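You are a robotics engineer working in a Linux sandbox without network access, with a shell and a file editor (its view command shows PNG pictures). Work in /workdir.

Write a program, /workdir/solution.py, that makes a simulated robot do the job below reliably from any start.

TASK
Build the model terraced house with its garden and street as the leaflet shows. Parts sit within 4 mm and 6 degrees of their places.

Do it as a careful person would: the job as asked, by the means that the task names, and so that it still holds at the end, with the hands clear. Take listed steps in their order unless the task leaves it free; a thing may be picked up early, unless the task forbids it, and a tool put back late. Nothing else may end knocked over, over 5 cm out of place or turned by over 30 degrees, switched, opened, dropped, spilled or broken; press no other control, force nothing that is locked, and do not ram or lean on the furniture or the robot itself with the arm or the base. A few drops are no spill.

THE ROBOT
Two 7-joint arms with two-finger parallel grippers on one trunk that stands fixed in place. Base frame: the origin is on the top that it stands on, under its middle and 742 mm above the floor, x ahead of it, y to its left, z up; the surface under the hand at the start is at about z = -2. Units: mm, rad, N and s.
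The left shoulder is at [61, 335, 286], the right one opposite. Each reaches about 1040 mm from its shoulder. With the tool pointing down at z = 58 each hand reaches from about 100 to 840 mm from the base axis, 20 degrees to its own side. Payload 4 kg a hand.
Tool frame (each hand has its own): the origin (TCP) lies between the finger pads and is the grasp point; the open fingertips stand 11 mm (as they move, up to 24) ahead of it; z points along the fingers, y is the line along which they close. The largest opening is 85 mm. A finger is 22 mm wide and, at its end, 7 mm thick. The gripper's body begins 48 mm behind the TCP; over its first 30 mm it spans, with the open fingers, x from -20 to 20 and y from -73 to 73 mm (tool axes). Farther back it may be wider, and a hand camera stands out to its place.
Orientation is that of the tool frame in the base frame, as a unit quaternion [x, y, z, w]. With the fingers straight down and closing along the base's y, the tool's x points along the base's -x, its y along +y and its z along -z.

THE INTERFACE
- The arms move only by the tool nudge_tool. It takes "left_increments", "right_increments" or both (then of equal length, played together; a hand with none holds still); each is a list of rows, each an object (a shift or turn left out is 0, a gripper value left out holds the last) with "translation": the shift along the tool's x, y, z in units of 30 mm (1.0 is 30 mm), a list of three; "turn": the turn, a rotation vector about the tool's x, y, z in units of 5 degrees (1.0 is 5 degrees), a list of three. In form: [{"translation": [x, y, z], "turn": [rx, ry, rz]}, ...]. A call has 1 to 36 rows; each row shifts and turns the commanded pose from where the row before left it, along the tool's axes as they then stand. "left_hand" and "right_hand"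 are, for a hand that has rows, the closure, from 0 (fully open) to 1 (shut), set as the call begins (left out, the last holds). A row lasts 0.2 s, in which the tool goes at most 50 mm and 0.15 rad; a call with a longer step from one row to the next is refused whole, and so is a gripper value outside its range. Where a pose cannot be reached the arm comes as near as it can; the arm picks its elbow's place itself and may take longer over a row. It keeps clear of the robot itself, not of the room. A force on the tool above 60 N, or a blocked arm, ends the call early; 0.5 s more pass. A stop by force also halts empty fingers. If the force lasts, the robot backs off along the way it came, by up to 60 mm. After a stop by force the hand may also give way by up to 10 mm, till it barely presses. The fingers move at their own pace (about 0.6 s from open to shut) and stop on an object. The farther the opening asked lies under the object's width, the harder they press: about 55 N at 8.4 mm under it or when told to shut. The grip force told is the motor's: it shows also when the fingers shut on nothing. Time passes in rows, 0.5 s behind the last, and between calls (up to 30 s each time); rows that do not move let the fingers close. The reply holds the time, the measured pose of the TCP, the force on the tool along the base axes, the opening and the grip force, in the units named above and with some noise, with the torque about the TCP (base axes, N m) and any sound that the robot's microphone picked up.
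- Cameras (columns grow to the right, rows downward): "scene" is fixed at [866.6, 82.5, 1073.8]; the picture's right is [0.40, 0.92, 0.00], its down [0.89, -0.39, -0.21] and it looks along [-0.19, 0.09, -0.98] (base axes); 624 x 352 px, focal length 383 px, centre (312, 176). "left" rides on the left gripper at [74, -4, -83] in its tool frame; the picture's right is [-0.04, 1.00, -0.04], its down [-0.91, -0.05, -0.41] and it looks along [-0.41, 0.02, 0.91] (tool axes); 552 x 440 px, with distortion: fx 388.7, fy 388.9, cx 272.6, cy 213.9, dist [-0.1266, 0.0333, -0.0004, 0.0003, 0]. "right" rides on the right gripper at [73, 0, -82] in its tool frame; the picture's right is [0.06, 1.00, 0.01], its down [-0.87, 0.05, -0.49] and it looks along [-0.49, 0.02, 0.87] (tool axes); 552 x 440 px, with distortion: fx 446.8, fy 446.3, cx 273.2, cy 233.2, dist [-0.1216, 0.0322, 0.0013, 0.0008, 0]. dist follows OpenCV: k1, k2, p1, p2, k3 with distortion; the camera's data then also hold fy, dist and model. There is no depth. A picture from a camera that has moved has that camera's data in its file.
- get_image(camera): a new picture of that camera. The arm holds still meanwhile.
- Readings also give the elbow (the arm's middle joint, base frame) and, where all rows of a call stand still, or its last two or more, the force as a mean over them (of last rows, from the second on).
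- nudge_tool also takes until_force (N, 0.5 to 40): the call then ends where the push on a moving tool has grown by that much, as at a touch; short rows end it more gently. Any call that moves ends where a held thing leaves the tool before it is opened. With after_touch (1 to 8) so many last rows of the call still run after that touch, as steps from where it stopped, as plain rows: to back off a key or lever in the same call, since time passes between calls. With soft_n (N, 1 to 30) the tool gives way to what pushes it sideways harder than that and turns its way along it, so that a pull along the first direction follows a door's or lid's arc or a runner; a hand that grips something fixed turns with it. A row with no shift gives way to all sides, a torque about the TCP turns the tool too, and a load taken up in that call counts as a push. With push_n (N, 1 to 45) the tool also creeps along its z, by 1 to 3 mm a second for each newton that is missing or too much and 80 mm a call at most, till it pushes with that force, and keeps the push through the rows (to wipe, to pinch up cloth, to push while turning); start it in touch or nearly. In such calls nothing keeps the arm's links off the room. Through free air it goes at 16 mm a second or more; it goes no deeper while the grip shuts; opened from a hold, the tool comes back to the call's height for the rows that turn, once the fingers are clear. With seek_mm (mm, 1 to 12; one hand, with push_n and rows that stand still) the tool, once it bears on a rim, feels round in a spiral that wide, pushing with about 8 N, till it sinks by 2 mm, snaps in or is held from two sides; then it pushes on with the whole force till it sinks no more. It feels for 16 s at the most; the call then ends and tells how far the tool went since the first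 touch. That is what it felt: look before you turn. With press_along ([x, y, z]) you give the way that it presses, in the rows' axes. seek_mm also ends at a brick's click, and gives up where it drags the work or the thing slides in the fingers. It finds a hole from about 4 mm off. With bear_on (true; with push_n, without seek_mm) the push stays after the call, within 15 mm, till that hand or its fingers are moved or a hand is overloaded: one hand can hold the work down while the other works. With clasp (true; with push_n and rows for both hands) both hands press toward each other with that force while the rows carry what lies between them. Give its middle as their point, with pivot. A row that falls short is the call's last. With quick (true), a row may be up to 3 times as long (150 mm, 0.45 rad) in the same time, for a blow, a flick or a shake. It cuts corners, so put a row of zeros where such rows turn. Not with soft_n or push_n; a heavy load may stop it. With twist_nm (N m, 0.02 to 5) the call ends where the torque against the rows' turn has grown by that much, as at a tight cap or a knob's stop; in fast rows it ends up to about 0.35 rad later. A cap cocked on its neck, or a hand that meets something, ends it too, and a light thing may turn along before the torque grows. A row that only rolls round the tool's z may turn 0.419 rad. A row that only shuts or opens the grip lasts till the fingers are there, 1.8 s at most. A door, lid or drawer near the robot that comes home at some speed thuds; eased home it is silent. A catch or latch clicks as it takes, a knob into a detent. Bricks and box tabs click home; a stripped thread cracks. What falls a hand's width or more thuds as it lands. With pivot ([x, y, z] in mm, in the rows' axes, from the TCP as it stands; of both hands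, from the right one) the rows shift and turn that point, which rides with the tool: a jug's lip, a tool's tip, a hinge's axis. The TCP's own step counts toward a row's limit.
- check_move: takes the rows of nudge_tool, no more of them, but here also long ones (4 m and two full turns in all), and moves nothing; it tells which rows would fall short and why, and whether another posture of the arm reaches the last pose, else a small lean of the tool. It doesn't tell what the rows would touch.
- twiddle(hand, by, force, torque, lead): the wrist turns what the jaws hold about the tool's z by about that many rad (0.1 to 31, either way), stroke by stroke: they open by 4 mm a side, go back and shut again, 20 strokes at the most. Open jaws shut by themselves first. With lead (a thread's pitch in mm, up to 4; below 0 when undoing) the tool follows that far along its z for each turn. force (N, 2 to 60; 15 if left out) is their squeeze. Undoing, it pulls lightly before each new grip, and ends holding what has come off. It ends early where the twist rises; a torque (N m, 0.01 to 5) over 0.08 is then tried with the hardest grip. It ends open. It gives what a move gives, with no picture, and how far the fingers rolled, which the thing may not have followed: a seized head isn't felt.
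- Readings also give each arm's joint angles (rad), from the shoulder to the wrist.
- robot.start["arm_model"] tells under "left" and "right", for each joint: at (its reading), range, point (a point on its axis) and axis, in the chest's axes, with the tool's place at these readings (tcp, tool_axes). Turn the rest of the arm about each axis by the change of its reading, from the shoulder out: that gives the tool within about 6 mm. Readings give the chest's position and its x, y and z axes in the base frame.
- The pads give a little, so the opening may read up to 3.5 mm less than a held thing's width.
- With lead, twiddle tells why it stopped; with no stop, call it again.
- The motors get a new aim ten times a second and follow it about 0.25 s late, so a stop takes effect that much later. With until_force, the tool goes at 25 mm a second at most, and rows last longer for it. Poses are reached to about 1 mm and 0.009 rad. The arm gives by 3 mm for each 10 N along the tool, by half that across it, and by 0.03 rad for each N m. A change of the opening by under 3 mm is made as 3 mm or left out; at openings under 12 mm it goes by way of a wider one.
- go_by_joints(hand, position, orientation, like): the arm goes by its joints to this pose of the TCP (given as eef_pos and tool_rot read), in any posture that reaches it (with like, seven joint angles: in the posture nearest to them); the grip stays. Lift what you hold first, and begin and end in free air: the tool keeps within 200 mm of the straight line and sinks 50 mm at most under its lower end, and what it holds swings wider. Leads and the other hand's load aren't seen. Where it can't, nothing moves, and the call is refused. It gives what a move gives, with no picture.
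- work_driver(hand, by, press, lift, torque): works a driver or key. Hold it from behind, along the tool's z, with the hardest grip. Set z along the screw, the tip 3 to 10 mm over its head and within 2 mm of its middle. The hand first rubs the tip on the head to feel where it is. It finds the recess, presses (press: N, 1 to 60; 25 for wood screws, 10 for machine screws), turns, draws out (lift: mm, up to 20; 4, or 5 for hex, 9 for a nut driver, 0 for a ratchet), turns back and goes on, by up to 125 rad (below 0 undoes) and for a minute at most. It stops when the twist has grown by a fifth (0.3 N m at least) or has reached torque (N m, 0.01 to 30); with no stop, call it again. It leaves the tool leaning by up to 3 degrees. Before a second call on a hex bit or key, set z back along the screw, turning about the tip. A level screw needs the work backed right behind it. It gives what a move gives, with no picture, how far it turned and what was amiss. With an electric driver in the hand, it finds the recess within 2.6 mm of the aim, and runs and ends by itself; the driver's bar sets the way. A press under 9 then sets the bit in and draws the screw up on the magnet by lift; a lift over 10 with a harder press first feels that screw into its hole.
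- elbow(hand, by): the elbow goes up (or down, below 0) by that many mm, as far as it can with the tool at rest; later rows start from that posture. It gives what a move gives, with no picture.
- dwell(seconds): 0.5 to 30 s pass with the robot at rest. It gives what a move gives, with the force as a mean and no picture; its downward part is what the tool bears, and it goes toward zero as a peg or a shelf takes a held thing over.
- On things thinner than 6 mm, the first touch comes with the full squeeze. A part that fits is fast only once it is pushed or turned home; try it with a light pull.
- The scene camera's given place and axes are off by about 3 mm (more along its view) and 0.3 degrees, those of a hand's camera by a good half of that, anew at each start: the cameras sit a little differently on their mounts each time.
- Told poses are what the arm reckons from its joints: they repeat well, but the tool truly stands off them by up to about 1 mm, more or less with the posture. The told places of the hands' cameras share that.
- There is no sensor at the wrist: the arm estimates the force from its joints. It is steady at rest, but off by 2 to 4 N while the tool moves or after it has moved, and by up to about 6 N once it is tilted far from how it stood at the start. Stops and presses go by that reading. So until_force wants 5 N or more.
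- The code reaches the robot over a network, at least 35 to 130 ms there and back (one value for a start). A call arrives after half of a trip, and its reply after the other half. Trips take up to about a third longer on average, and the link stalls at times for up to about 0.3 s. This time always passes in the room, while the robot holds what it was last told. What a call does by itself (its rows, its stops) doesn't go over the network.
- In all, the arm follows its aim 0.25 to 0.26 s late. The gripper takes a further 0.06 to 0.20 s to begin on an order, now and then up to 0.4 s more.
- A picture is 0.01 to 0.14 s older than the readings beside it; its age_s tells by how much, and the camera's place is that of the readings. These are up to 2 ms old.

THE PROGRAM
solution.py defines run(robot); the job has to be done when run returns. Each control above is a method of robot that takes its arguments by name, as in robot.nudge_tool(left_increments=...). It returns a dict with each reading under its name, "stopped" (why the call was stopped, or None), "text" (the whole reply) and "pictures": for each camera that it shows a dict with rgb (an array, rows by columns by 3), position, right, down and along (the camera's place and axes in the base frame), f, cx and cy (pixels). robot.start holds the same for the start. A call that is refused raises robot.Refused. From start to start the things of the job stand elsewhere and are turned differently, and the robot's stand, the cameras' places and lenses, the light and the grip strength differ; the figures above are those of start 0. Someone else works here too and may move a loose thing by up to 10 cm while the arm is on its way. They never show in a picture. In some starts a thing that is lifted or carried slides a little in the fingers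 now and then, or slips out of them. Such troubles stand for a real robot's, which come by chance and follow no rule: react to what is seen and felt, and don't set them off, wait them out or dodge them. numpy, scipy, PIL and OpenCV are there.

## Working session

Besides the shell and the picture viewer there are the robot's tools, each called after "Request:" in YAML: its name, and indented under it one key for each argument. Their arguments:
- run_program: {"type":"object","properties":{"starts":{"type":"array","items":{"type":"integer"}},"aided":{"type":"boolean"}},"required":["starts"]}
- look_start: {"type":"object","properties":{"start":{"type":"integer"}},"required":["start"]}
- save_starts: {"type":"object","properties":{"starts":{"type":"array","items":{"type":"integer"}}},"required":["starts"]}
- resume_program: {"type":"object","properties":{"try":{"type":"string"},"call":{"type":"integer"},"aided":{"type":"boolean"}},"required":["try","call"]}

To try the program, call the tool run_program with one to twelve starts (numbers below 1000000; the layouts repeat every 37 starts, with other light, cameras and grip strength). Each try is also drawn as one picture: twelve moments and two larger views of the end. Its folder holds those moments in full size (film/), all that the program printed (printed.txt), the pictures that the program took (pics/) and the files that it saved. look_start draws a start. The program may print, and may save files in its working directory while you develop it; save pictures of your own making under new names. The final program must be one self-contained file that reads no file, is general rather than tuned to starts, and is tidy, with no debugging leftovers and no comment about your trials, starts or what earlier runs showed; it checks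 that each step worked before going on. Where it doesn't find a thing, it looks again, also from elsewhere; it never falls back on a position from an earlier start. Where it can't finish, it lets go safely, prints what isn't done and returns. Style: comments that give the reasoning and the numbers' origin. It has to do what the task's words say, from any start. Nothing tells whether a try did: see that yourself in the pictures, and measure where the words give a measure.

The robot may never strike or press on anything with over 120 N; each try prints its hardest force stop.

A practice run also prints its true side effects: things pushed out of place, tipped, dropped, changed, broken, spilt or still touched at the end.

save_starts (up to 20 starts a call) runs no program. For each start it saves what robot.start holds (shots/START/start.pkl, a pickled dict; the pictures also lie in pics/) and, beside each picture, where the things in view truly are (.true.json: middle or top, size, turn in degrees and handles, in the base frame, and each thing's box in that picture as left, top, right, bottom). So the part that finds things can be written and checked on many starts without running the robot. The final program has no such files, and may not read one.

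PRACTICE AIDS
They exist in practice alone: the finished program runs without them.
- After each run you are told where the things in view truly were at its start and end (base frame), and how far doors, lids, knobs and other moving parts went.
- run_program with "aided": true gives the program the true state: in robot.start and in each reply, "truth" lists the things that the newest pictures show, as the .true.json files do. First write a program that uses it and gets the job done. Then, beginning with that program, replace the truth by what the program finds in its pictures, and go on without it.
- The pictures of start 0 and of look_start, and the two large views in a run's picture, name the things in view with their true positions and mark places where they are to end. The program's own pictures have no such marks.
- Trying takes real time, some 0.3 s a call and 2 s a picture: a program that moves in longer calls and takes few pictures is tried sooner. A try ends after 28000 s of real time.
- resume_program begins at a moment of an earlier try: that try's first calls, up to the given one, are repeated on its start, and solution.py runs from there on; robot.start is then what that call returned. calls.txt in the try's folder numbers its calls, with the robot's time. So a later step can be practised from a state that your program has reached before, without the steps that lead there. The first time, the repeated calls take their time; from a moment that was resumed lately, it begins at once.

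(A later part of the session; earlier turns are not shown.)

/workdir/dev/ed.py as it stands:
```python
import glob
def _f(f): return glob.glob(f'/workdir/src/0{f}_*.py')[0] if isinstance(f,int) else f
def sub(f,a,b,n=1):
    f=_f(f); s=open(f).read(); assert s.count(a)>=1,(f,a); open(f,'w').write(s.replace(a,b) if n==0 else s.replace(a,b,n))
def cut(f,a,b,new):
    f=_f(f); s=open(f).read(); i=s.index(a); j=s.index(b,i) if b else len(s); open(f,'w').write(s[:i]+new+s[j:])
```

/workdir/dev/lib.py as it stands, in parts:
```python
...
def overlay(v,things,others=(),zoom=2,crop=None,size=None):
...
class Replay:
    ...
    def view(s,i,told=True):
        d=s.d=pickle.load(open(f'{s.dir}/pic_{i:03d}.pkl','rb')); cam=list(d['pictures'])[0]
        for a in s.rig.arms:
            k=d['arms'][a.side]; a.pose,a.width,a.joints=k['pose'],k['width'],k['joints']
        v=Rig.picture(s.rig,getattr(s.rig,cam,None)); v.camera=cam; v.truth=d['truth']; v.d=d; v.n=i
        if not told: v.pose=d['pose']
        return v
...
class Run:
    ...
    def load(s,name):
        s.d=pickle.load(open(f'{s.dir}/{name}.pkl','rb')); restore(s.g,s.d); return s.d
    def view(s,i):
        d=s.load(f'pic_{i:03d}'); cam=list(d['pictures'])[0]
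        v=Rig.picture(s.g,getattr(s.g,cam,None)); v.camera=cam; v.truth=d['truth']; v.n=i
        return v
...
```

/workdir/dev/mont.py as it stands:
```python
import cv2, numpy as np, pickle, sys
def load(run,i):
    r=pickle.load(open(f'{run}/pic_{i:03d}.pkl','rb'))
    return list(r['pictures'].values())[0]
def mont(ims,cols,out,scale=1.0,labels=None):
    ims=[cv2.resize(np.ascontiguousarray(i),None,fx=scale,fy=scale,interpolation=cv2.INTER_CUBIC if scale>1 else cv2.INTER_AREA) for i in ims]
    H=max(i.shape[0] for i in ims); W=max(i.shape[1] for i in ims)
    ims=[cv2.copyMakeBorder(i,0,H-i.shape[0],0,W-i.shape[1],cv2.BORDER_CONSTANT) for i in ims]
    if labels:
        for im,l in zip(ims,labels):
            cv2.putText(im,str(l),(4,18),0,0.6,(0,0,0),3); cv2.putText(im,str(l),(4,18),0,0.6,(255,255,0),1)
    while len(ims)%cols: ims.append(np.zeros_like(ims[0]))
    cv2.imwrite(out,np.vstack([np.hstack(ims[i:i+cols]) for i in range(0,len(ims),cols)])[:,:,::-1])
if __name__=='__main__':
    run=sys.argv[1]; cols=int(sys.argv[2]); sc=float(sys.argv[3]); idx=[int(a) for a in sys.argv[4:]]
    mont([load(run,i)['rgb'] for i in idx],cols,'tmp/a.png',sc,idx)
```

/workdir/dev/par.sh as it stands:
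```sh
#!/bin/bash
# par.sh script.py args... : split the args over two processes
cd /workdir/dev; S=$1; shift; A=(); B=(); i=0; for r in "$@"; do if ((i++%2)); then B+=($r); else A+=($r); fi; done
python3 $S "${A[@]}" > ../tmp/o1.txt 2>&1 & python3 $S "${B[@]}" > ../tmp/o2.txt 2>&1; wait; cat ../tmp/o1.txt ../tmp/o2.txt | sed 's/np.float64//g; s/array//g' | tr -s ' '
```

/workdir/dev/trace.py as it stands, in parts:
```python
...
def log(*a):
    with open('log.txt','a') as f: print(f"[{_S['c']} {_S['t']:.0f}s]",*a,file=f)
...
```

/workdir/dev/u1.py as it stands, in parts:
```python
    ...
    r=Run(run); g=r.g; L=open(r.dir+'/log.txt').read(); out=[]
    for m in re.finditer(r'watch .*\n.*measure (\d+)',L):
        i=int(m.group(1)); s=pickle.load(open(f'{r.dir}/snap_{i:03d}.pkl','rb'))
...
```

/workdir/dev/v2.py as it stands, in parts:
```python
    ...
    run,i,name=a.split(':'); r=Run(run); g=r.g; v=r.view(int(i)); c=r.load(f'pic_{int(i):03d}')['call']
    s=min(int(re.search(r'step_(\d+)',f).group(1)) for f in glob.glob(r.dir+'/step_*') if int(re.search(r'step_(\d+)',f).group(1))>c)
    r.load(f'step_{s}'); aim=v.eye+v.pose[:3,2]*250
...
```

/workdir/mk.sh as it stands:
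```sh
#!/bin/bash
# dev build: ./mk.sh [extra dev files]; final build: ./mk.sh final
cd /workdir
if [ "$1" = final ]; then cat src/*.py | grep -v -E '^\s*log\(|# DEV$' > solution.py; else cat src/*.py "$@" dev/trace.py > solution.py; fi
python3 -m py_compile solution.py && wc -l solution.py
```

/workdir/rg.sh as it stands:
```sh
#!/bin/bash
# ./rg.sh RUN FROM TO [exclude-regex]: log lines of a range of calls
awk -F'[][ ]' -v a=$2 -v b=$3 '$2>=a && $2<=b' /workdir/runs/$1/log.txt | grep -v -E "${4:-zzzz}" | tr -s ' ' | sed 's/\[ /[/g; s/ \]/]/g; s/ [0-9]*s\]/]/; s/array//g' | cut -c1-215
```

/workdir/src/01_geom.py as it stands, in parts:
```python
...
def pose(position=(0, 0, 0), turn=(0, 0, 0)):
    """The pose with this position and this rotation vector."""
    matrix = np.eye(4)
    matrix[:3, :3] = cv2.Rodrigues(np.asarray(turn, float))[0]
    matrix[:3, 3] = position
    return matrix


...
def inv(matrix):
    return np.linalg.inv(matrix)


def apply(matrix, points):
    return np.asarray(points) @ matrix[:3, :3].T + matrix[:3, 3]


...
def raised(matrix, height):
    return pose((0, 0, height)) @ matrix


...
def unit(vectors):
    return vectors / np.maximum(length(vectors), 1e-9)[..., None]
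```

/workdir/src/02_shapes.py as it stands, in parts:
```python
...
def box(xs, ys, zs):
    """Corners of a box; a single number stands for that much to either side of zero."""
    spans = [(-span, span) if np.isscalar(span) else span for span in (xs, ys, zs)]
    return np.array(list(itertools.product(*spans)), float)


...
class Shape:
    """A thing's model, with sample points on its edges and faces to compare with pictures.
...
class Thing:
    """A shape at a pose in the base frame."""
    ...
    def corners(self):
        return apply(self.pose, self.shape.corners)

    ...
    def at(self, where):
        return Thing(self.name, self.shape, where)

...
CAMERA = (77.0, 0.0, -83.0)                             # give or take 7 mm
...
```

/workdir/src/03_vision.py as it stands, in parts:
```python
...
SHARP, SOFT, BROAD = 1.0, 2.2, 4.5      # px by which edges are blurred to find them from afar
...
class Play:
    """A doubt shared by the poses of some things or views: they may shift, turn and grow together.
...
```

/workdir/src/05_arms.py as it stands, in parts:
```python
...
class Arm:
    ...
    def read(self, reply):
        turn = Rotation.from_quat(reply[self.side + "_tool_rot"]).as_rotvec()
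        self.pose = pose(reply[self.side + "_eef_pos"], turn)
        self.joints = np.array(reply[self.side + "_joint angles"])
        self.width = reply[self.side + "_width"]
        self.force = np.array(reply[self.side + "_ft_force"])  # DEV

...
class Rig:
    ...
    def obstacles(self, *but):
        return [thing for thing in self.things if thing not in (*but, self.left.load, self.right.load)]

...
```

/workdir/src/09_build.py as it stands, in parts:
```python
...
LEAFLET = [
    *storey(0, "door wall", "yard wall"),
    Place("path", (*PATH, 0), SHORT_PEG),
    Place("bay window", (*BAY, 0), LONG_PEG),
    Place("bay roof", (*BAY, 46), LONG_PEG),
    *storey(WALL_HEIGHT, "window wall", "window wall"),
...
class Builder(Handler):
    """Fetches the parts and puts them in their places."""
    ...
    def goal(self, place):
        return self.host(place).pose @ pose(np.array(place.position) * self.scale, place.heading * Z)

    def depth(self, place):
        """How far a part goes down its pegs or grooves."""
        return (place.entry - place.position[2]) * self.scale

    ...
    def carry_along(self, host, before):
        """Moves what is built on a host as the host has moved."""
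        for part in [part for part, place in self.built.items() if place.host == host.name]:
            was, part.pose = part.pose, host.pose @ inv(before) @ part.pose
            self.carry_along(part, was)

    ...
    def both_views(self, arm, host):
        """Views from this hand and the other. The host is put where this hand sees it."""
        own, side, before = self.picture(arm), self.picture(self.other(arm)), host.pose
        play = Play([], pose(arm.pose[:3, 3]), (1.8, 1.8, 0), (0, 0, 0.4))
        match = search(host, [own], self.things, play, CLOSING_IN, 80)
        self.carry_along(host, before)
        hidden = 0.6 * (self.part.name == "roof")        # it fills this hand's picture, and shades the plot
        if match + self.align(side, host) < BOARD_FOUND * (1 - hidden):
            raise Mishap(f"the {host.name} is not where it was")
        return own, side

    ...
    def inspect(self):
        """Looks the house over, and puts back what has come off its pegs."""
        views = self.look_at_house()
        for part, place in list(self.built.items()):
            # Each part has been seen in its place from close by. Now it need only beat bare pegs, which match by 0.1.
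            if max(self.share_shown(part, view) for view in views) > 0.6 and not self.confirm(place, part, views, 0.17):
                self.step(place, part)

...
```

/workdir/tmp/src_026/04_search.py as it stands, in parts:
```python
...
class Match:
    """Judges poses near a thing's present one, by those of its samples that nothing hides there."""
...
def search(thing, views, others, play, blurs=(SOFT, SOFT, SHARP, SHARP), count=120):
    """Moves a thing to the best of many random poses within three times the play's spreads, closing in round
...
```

View /workdir/tmp/a.png

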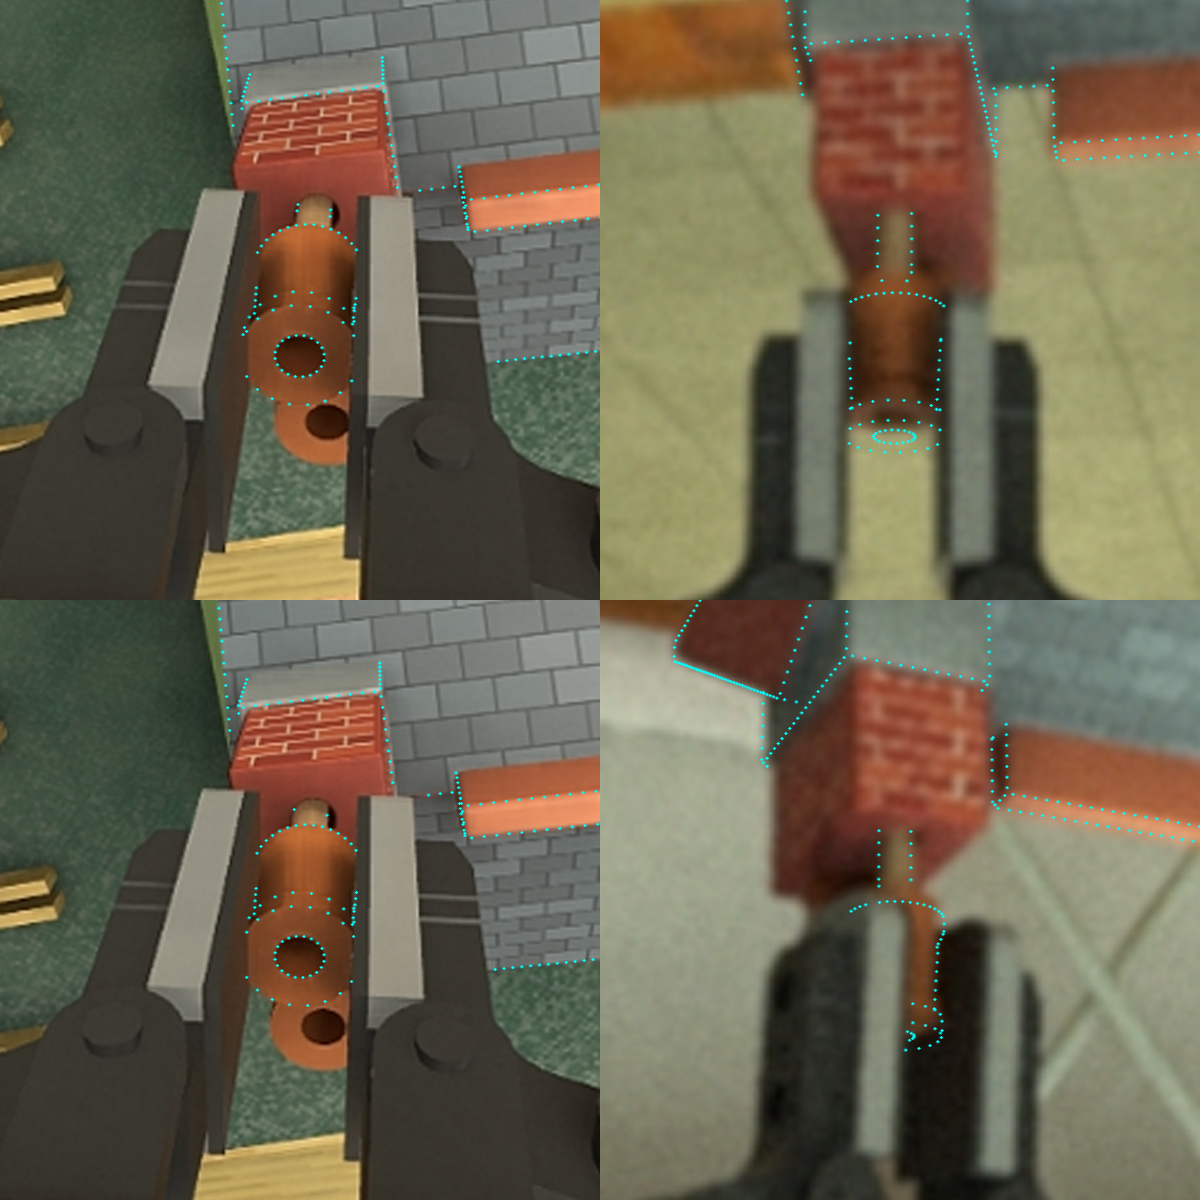

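```bash
cd /workdir/dev && cat > h4.py <<'E'
# h4.py RUN:pic... : likelihood maps of the load over tool x / z offsets in both views
import lib
from lib import *
ims=[]
for a in sys.argv[1:]:
    run,i=a.split(':'); i=int(i); r=Run(run); g=r.g; s=pickle.load(open(f'{r.dir}/snap_{i:03d}.pkl','rb')); V=[]
    for n,p in s['views']:
        v=r.view(n); v.pose=p; v.hands[0].pose=p@inv(v.arm.mount); V.append(v)
    for t,(_,q) in zip(g.things,s['things']): t.pose=q
    arm=V[0].arm; part=g.things[s['drawn'][0]]; G=arm.pose@arm.grip
    xs=np.arange(-7,7.1,.5); zs=np.arange(-3,11.1,.5); T=np.array([pose(arm.pose[:3,0]*x+arm.pose[:3,2]*z)@G for z in zs for x in xs]); M=[]
    for v in V:
        m=np.max([Match(part.at(pose(arm.pose[:3,2]*3)@G),[v],g.obstacles())(pose(arm.pose[:3,1]*y)@T,SOFT) for y in (-.4,0,.4)],0).reshape(len(zs),-1); M.append(m)
    M.append((M[0]+M[1])/2)
    print(a,'fit',(part.pose-G)[:3,3]@arm.pose[:3,:3],[(round(m.max(),2),xs[m.argmax()%len(xs)],zs[m.argmax()//len(xs)]) for m in M])
    for m in M[:2]: ims.append(cv2.resize(cv2.applyColorMap((np.clip(m/0.6,0,1)*255).astype(np.uint8),cv2.COLORMAP_JET)[...,::-1],(300,300),interpolation=0))
    best=part.at(T[M[2].argmax()]); c=Thing('c',Shape([(box(11,11,14),'wood')]),pose(best.middle))
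    ims+=[overlay(v,[best],g.obstacles(),crop=c,size=300) for v in V]
mont(ims,4,'/workdir/tmp/a.png')
E
python3 h4.py 031_start157:141 031_start157:151 031_start158:137 031_start158:139 | sed 's/np.float64//g'
```

```text
031_start157:141 fit [-0.7  -0.03 -0.17] [((0.45), (-1.5), (1.0)), ((0.29), (-5.5), (2.0)), ((0.35), (-1.5), (1.0))]
031_start157:151 fit [-0.55  0.02 -0.34] [((0.36), (-1.5), (1.0)), ((0.23), (-6.5), (3.5)), ((0.27), (-3.0), (2.5))]
031_start158:137 fit [-1.33  0.01  1.99] [((0.46), (0.0), (0.0)), ((0.33), (-2.0), (3.0)), ((0.37), (-1.5), (2.0))]
031_start158:139 fit [-0.58  0.08  0.91] [((0.3), (-1.0), (1.5)), ((0.13), (-6.5), (11.0)), ((0.2), (-1.5), (2.0))]
```

View /workdir/tmp/a.png

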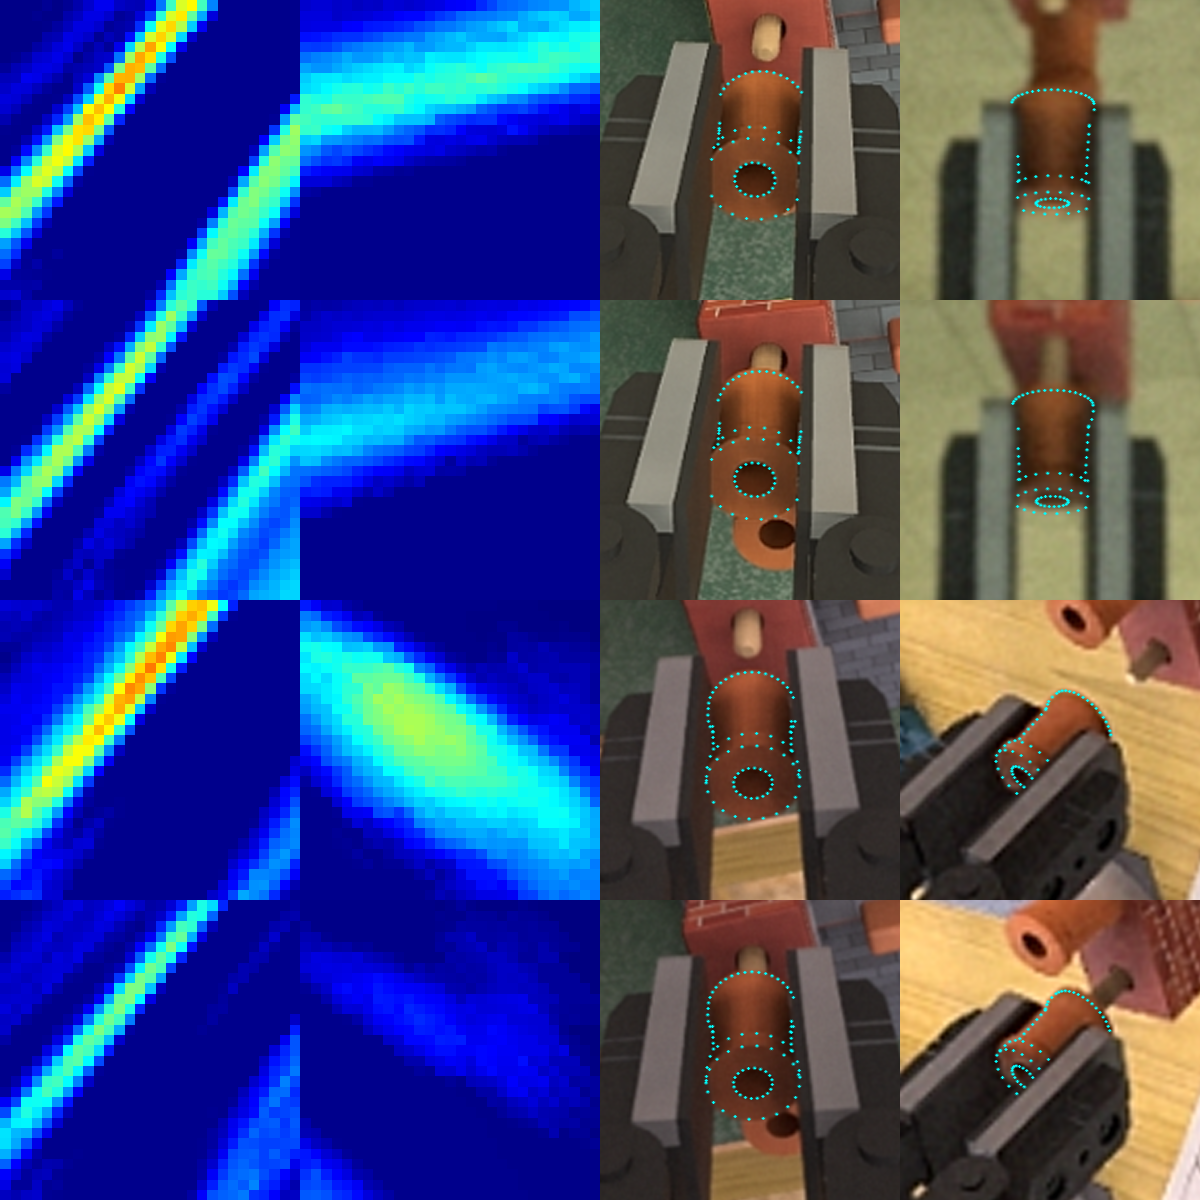

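```bash
cd /workdir && cat > lf.py <<'E'
import re,sys,glob,collections,numpy as np
D=collections.defaultdict(list); N=collections.defaultdict(list)
for pat in sys.argv[1:]:
  for d in sorted(glob.glob(f'runs/{pat}_*')):
    last=None;n=0;k=0
    for l in open(d+'/log.txt'):
        if '==' in l: n=0
        if ' off ' in l: n+=1
        m=re.search(r'lower \S+ left (\S+)',l)
        if m: last=float(m.group(1))
        m=re.search(r'in place ([a-z ]+) \d',l)
        if m and last is not None and n: D[m.group(1)].append(last); N[m.group(1)].append(n); last=None
for k,v in D.items(): print(f'{k:12} n{len(v):3} left mean {np.mean(v):.1f} sd {np.std(v):.1f} min {min(v)} max {max(v)}  tries',dict(sorted(collections.Counter(N[k]).items())))
E
python3 lf.py 025 026 031; ./rg.sh 031_start157 540 650 "review|hover|watch" | cut -c1-150 | grep -A30 "== stack" | sed 's/ g \[.*//'; ./rg.sh 031_start158 640 760 "review|hover" | grep -v measure | cut -c1-90 | sed 's/\] \[.*//' | tr '\n' ';'
```

```text
plain wall   n115 left mean 0.6 sd 0.5 min -0.7 max 1.7  tries {1: 104, 2: 11}
door wall    n 30 left mean 0.4 sd 0.7 min -1.7 max 2.8  tries {1: 29, 3: 1}
yard wall    n 30 left mean 0.6 sd 0.7 min -1.4 max 1.5  tries {1: 27, 2: 2, 3: 1}
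path         n 30 left mean 0.2 sd 0.2 min -0.3 max 0.7  tries {1: 30}
bay window   n 30 left mean 0.2 sd 0.3 min -0.5 max 1.1  tries {1: 30}
bay roof     n 30 left mean 0.2 sd 0.1 min -0.1 max 0.5  tries {1: 30}
window wall  n 54 left mean 0.5 sd 0.7 min -1.5 max 2.7  tries {1: 48, 2: 5, 5: 1}
roof         n 21 left mean 0.2 sd 1.0 min -1.7 max 3.2  tries {1: 20, 2: 1}
stack        n 21 left mean 1.1 sd 0.5 min 0.2 max 2.1  tries {1: 21}
pot          n 42 left mean 1.1 sd 0.6 min 0.4 max 3.2  tries {1: 40, 4: 1, 11: 1}
railing      n 42 left mean 0.6 sd 0.3 min -0.1 max 1.2  tries {1: 42}
tree         n 21 left mean 0.7 sd 0.5 min -0.6 max 1.3  tries {1: 21}
pillar box   n 21 left mean 0.7 sd 0.5 min -0.6 max 1.4  tries {1: 20, 2: 1}
lamp         n 21 left mean 0.4 sd 0.5 min -0.6 max 1.2  tries {1: 21}
[554] == stack
[558] plan left [641.46 440.43 16.79] w 39 tip [0. 0. 3.44] cost 0.0 0.1 z [0. 0. -1.]
[566] shut 39.1 39.1 [0.27 -0.09 -0.03]
[574] measure 125 part [-0. 0.08 -0.] [-0.07 0.01 0.] host [-0.42 0.78 -1.] 0.09 side [-4.12 -0.75 2.1]
[577] measure 127 part [0.05 0.71 -1.] [-0.24 0.03 0.] host [-0.06 0.69 -0.71] -0.08 side [-4.11 -0.07 1.25]
[577] off [0.29 0.06 -0.01] [-0.23 0.19 -0.23]
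[579] lower 37.2 left 0.3 [0.2 -1.4 -0.2] [-0.2 0.1]
[583] in place stack 129 1.03 [-0.14 0.55 0.02]
[588] == pot
[592] plan right [555.11 -105.62 14.35] w 14 tip [0. 0. 3.56] cost 0.0 0.24 z [0. 0. -1.]
[600] shut 13.7 14.3 [0.02 -0.45 0.18]
[608] measure 133 part [-0.54 0.03 -0.66] [0.27 0.77 -0.03] host [0.46 0.43 -0.29] -0.37 side [-2.82 -0.7 1.54]
[611] measure 135 part [-0.55 0.07 -0.72] [0.37 0.75 -0.01] host [0.02 -0.12 -0.26] 0.01 side [-2.92 -0.91 1.24]
[612] off [0.24 -0.21 0.54] [0.05 0.05 -0.09]
[614] lower 14.3 left 1.2 [0.6 0.7 1.2] [-0.3 -0.2]
[618] in place pot 137 1.02 [-0.51 -0.39 -0.06]
[623] == pot
[627] plan right [679.98 -59.42 14.35] w 14 tip [-3.83 0. 4.05] cost 1.14 0.28 z [-0.08 0.03 -1.]
[635] shut 13.1 14.3 [0.85 0.65 0.48]
[643] measure 141 part [0.67 -0.24 0.11] [-0.34 -0.27 0.02] host [0.13 -0.49 -0.6] 0.19 side [-3.69 0.75 0.45]
[646] measure 143 part [0.4 -0.04 0.64] [-0.15 -0.44 0.01] host [0.77 -0.27 -0.8] 0.13 side [-2.94 0.51 -0.32]
[649] measure 145 part [0.54 -0.12 0.29] [-0.13 -0.4 0.03] host [-0.03 0.11 -0.32] -0.01 side [-2.86 0.45 -0.71]
[650] off [-0.2 -0.24 -0.16] [0.14 0.12 0.06]
[640] lower 14.1 left 14.1 [-1.2 -0.9 -2.4;[648] off [1.43 -0.24 0.5;[649] lower 14.1 left 14.1 [0.1 -0.2 -2.7;[655] off [-1.36 0.18 -0.02;[656] lower 13.6 left 4.5 [-0.5 -1.9 2.;[657] lower 4.5 left 4.5 [-0.4 0.3 -0.4;[662] watch -1.45 [76.79 -286.59 119.87];[669] off [-0.03 0.46 0.25;[670] lower 13.8 left 13.8 [-1.1 0.6 -1.3;[683] off [0.21 1.15 0.96;[684] lower 14.5 left 14.2 [-1.3 -1.8 -6.3;[693] off [-0.25 -1.19 0.22;[694] lower 13.8 left 13.8 [-1. 0.3 -1.2;[700] off [2.34 -0.19 0.01;[701] lower 13.6 left 13.6 [-1.4 0.2 -0.7;[708] off [-2.66 0.16 0.09;[709] lower 13.7 left 5.0 [0.1 -0.1 1.3;[710] lower 5.0 left 5.0 [0. 0.1 -0.4;[715] watch -0.8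 [191.89 -191.89 169.57];[731] off [0.53 0.01 -0.76;[732] lower 12.8 left 12.1 [1. 0.4 0.9;[743] off [1.42 0.68 0.13;[745] lower 13.7 left 0.6 [0.1 -0.5 2.4;[749] in place pot 187 1.02 [0.65 -0.36 0.73];[754] == railing;[758] plan left [687.38 236.46 22.12] w 12 tip [11.89 0. 3.25] cost 0.07 0.71 z [-0.01 0.1;
```

```bash
cd /workdir; cd dev && cat > h5.py <<'E'
# h5.py RUN... : re-measure stack and pots with the roof's height anchored; compare with where the tool ended
import lib,re,inspect,textwrap
from lib import *
lib.log=lambda *a:None
src=textwrap.dedent(inspect.getsource(Builder.measure))
def variant(z):
    d={}; exec(re.sub(r'\(1\.5, 1\.5, [^,]*\), \(0, 0, 0\.5\)',f'(1.5, 1.5, {z}), (0, 0, 0.5)',src),lib.__dict__,d); return d['measure']
for run in sys.argv[1:]:
    r=Run(run); g=r.g; L=open(r.dir+'/log.txt').read().split('\n'); mv={int(l.split()[0]):l for l in open(r.dir+'/moves.txt')}
    name=None; out=[]; seen=set()
    for l in L:
        if '==' in l: name=l.split('== ')[1]
        m=re.search(r'measure (\d+)',l)
        if m: pic=int(m.group(1))
        m=re.match(r'\[(\d+).*lower (\S+) left (\S+)',l)
        if m and name in ('stack','pot') and float(m.group(3))<5.5 and float(m.group(2))>10 and abs(float(m.group(2))-19.5)>2:
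            end=np.array(eval(re.search(r"\} (\[.*?\])",mv[int(m.group(1))]).group(1))); res=[]
            for z,anch in ((0.4,False),(0,True),(0.3,True)):
                V=[r.view(pic+1),r.view(pic)][::-1]; arm=V[0].arm; place=[p for p in LEAFLET if p not in g.built.values()][0]
                if place.name!=name or not arm.load: break
                host=g.host(place); it=iter(V); g.picture=lambda a:next(it); g.part=part=arm.load
                if anch:
                    b=host.pose; host.pose=raised(b,g.goal(LEAFLET[11])[2,3]-b[2,3]); g.carry_along(host,b)
                foot=part.shape.corners[part.shape.corners[:,2]<0.1]
                focus=np.vstack([apply(raised(g.goal(place),g.depth(place)+gap),foot[::1+len(foot)//8]) for gap in (0.5,4)])
                variant(z)(g,arm,host,focus)
                e=end+(part.pose-arm.pose)[:3,3]-g.goal(place)[:3,3]; ah=unit((focus.mean(0)-apply(arm.pose,CAMERA))*(1,1,0))
                res+=[e@ah,e@np.cross(Z,ah),e[2]]
            if len(res)==9 and (place,arm.side) not in seen: seen.add((place,arm.side)); print(run[1:3],run[-3:],name,*np.round(res,1))
E
./par.sh h5.py $(cd ../runs; ls -d 025_* 031_*) > ../tmp/h5.txt; python3 - <<'E'
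import numpy as np
np.set_printoptions(precision=2,suppress=True)
R=[l.split() for l in open('/workdir/tmp/h5.txt')]
for n in ('stack','pot'):
    A=np.array([list(map(float,r[3:])) for r in R if len(r)==12 and r[2]==n]); print(n,len(A),'\nmean',A.mean(0),'\nsd  ',A.std(0),'\nmax ',np.abs(A).max(0))
E
grep -E " 15[78] |Error" ../tmp/h5.txt
```

```text
stack 21 
mean [-0.06  0.14  1.09 -0.02  0.13  0.73 -0.03  0.13  0.91] 
sd   [0.6  0.32 0.48 0.57 0.35 0.55 0.57 0.33 0.5 ] 
max  [1.3 0.8 2.1 1.1 0.8 1.5 1.2 0.8 1.9]
pot 43 
mean [-0.1  -0.04  1.29  0.2  -0.12  0.55  0.14 -0.11  0.71] 
sd   [0.51 0.35 0.94 0.65 0.4  0.44 0.61 0.39 0.47] 
max  [1.3 0.8 4.5 1.7 1.1 1.9 1.6 1.1 2.1]
31 158 stack 0.1 0.8 0.4 0.0 0.8 0.1 0.0 0.8 0.2
31 158 pot -0.0 -0.5 1.5 0.0 -0.6 1.1 -0.2 -0.5 1.4
31 158 pot -1.1 0.2 4.5 1.6 -0.4 0.7 1.5 -0.4 0.7
31 157 stack 0.2 -0.1 0.3 0.2 -0.1 -0.6 0.1 -0.1 -0.3
31 157 pot -0.2 0.3 1.2 0.2 0.4 0.6 0.2 0.3 0.7
31 157 pot -1.3 -0.4 4.3 -1.2 -1.1 0.7 -1.3 -1.1 0.8
31 157 pot -0.1 -0.4 0.9 0.0 -0.6 0.5 0.1 -0.6 0.5
```

```bash
cd /workdir/dev && python3 - <<'E'
from ed import *
sub(9,'''        play = Play([], pose(arm.pose[:3, 3]), (1.8, 1.8, 0), (0, 0, 0.4))
''','''        if host in self.built:       # the posts give the roof's height; left to the pictures, it would creep
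            host.pose = raised(before, (self.goal(self.built[host]) - before)[2, 3])
        play = Play([], pose(arm.pose[:3, 3]), (1.8, 1.8, 0), (0, 0, 0.4))
''')
import glob,pickle,re,numpy as np
for d in sorted(glob.glob('../runs/031_*')+glob.glob('../runs/025_*')+glob.glob('../runs/028_*')):
    S=sorted(glob.glob(d+'/step_*'),key=lambda f:int(re.search(r'step_(\d+)',f).group(1))); z=np.array([pickle.load(open(f,'rb'))['things'][0][1][2,3] for f in S]); z-=z[0]
    print(d[-3:],f'{z.min():.1f} {z.max():.1f}',end=' | ')
E
cd ..; echo; ./rg.sh 031_start155 262 345 | cut -c1-170 | sed 's/ g \[.*//'
```

```text
t12 -0.9 1.1 | t13 -0.2 0.7 | t14 -0.6 1.3 | t15 -1.0 0.0 | t16 -0.6 0.9 | t17 -0.5 0.3 | t18 -1.1 0.0 | t19 0.0 1.6 | t20 -1.1 0.5 | t21 -0.7 0.5 | t40 -0.5 0.8 | t43 0.0 0.9 | t46 -0.2 1.2 | t47 -0.6 1.1 | t48 -0.2 0.5 | t49 -1.9 0.4 | t57 -0.7 0.8 | t58 -1.4 0.0 | 148 -0.2 1.2 | 149 -0.0 0.7 | 150 -0.1 0.8 | 151 -0.8 0.4 | 152 -0.9 0.5 | 153 -0.5 0.5 | 154 -0.7 0.1 | 155 -0.9 0.3 | 156 -1.4 0.1 | 157 -1.1 1.1 | 158 -0.9 0.3 | 159 -0.4 0.5 | 
[264] watch -3.49 [148.35 -256.95 119.87]
[267] measure 57 part [0.52 0.05 0.66] [0.04 0.28 0.] host [-0.05 -0.39 -0.55] -0.23 side [-0.51 0.86 -0.37]
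[270] measure 59 part [0.41 0.05 0.64] [0.02 0.15 -0.] host [-0.21 -0.16 -0.24] 0.11 side [-0.64 0.69 -0.64]
[274] off [-0.19 -0.39 -0.65] [-0.01 0.15 -0.17]
[276] lower 13.4 left 0.3 [-0.1 -1. 1.7] [-0.3 0.2]
[280] in place path 61 1.01 [-0.94 -0.26 0.34]
[285] == bay window
[289] review bay window 1.0 1.0 [0.15 -0.22 0.1] 63
[289] plan left [498.09 216.36 20.08] w 44 tip [-0. -6.23 21.07] cost 1.05 1.75 z [-0.17 0.02 -0.98]
[292] MISHAP there is no clear way for the left arm
[314] house 64 0.55 [1.3 -0.45 0.67]
[340] find bay window (([498.26, 216.27, 19.18]), ([0., 0., 1.]), 1.05)
[340] walls []
[340] == bay window
[344] review bay window 1.0 1.01 [0.15 -0.22 0.1] 75
[344] plan left [498.26 216.27 20.08] w 44 tip [-0. -6.23 21.07] cost 0.55 1.75 z [-0.17 0.02 -0.98]
```

```bash
cd /workdir && ./mk.sh final && awk 'length>120' solution.py | wc -l && grep -n "open(\|pickle\|DEV\|log(\"" solution.py; python3 -c "import solution" && md5sum solution.py && cp solution.py tmp/final_1.py
```

```text
2344 solution.py
0
fa6652d9fc5243f48557d4fbb820df46  solution.py
```

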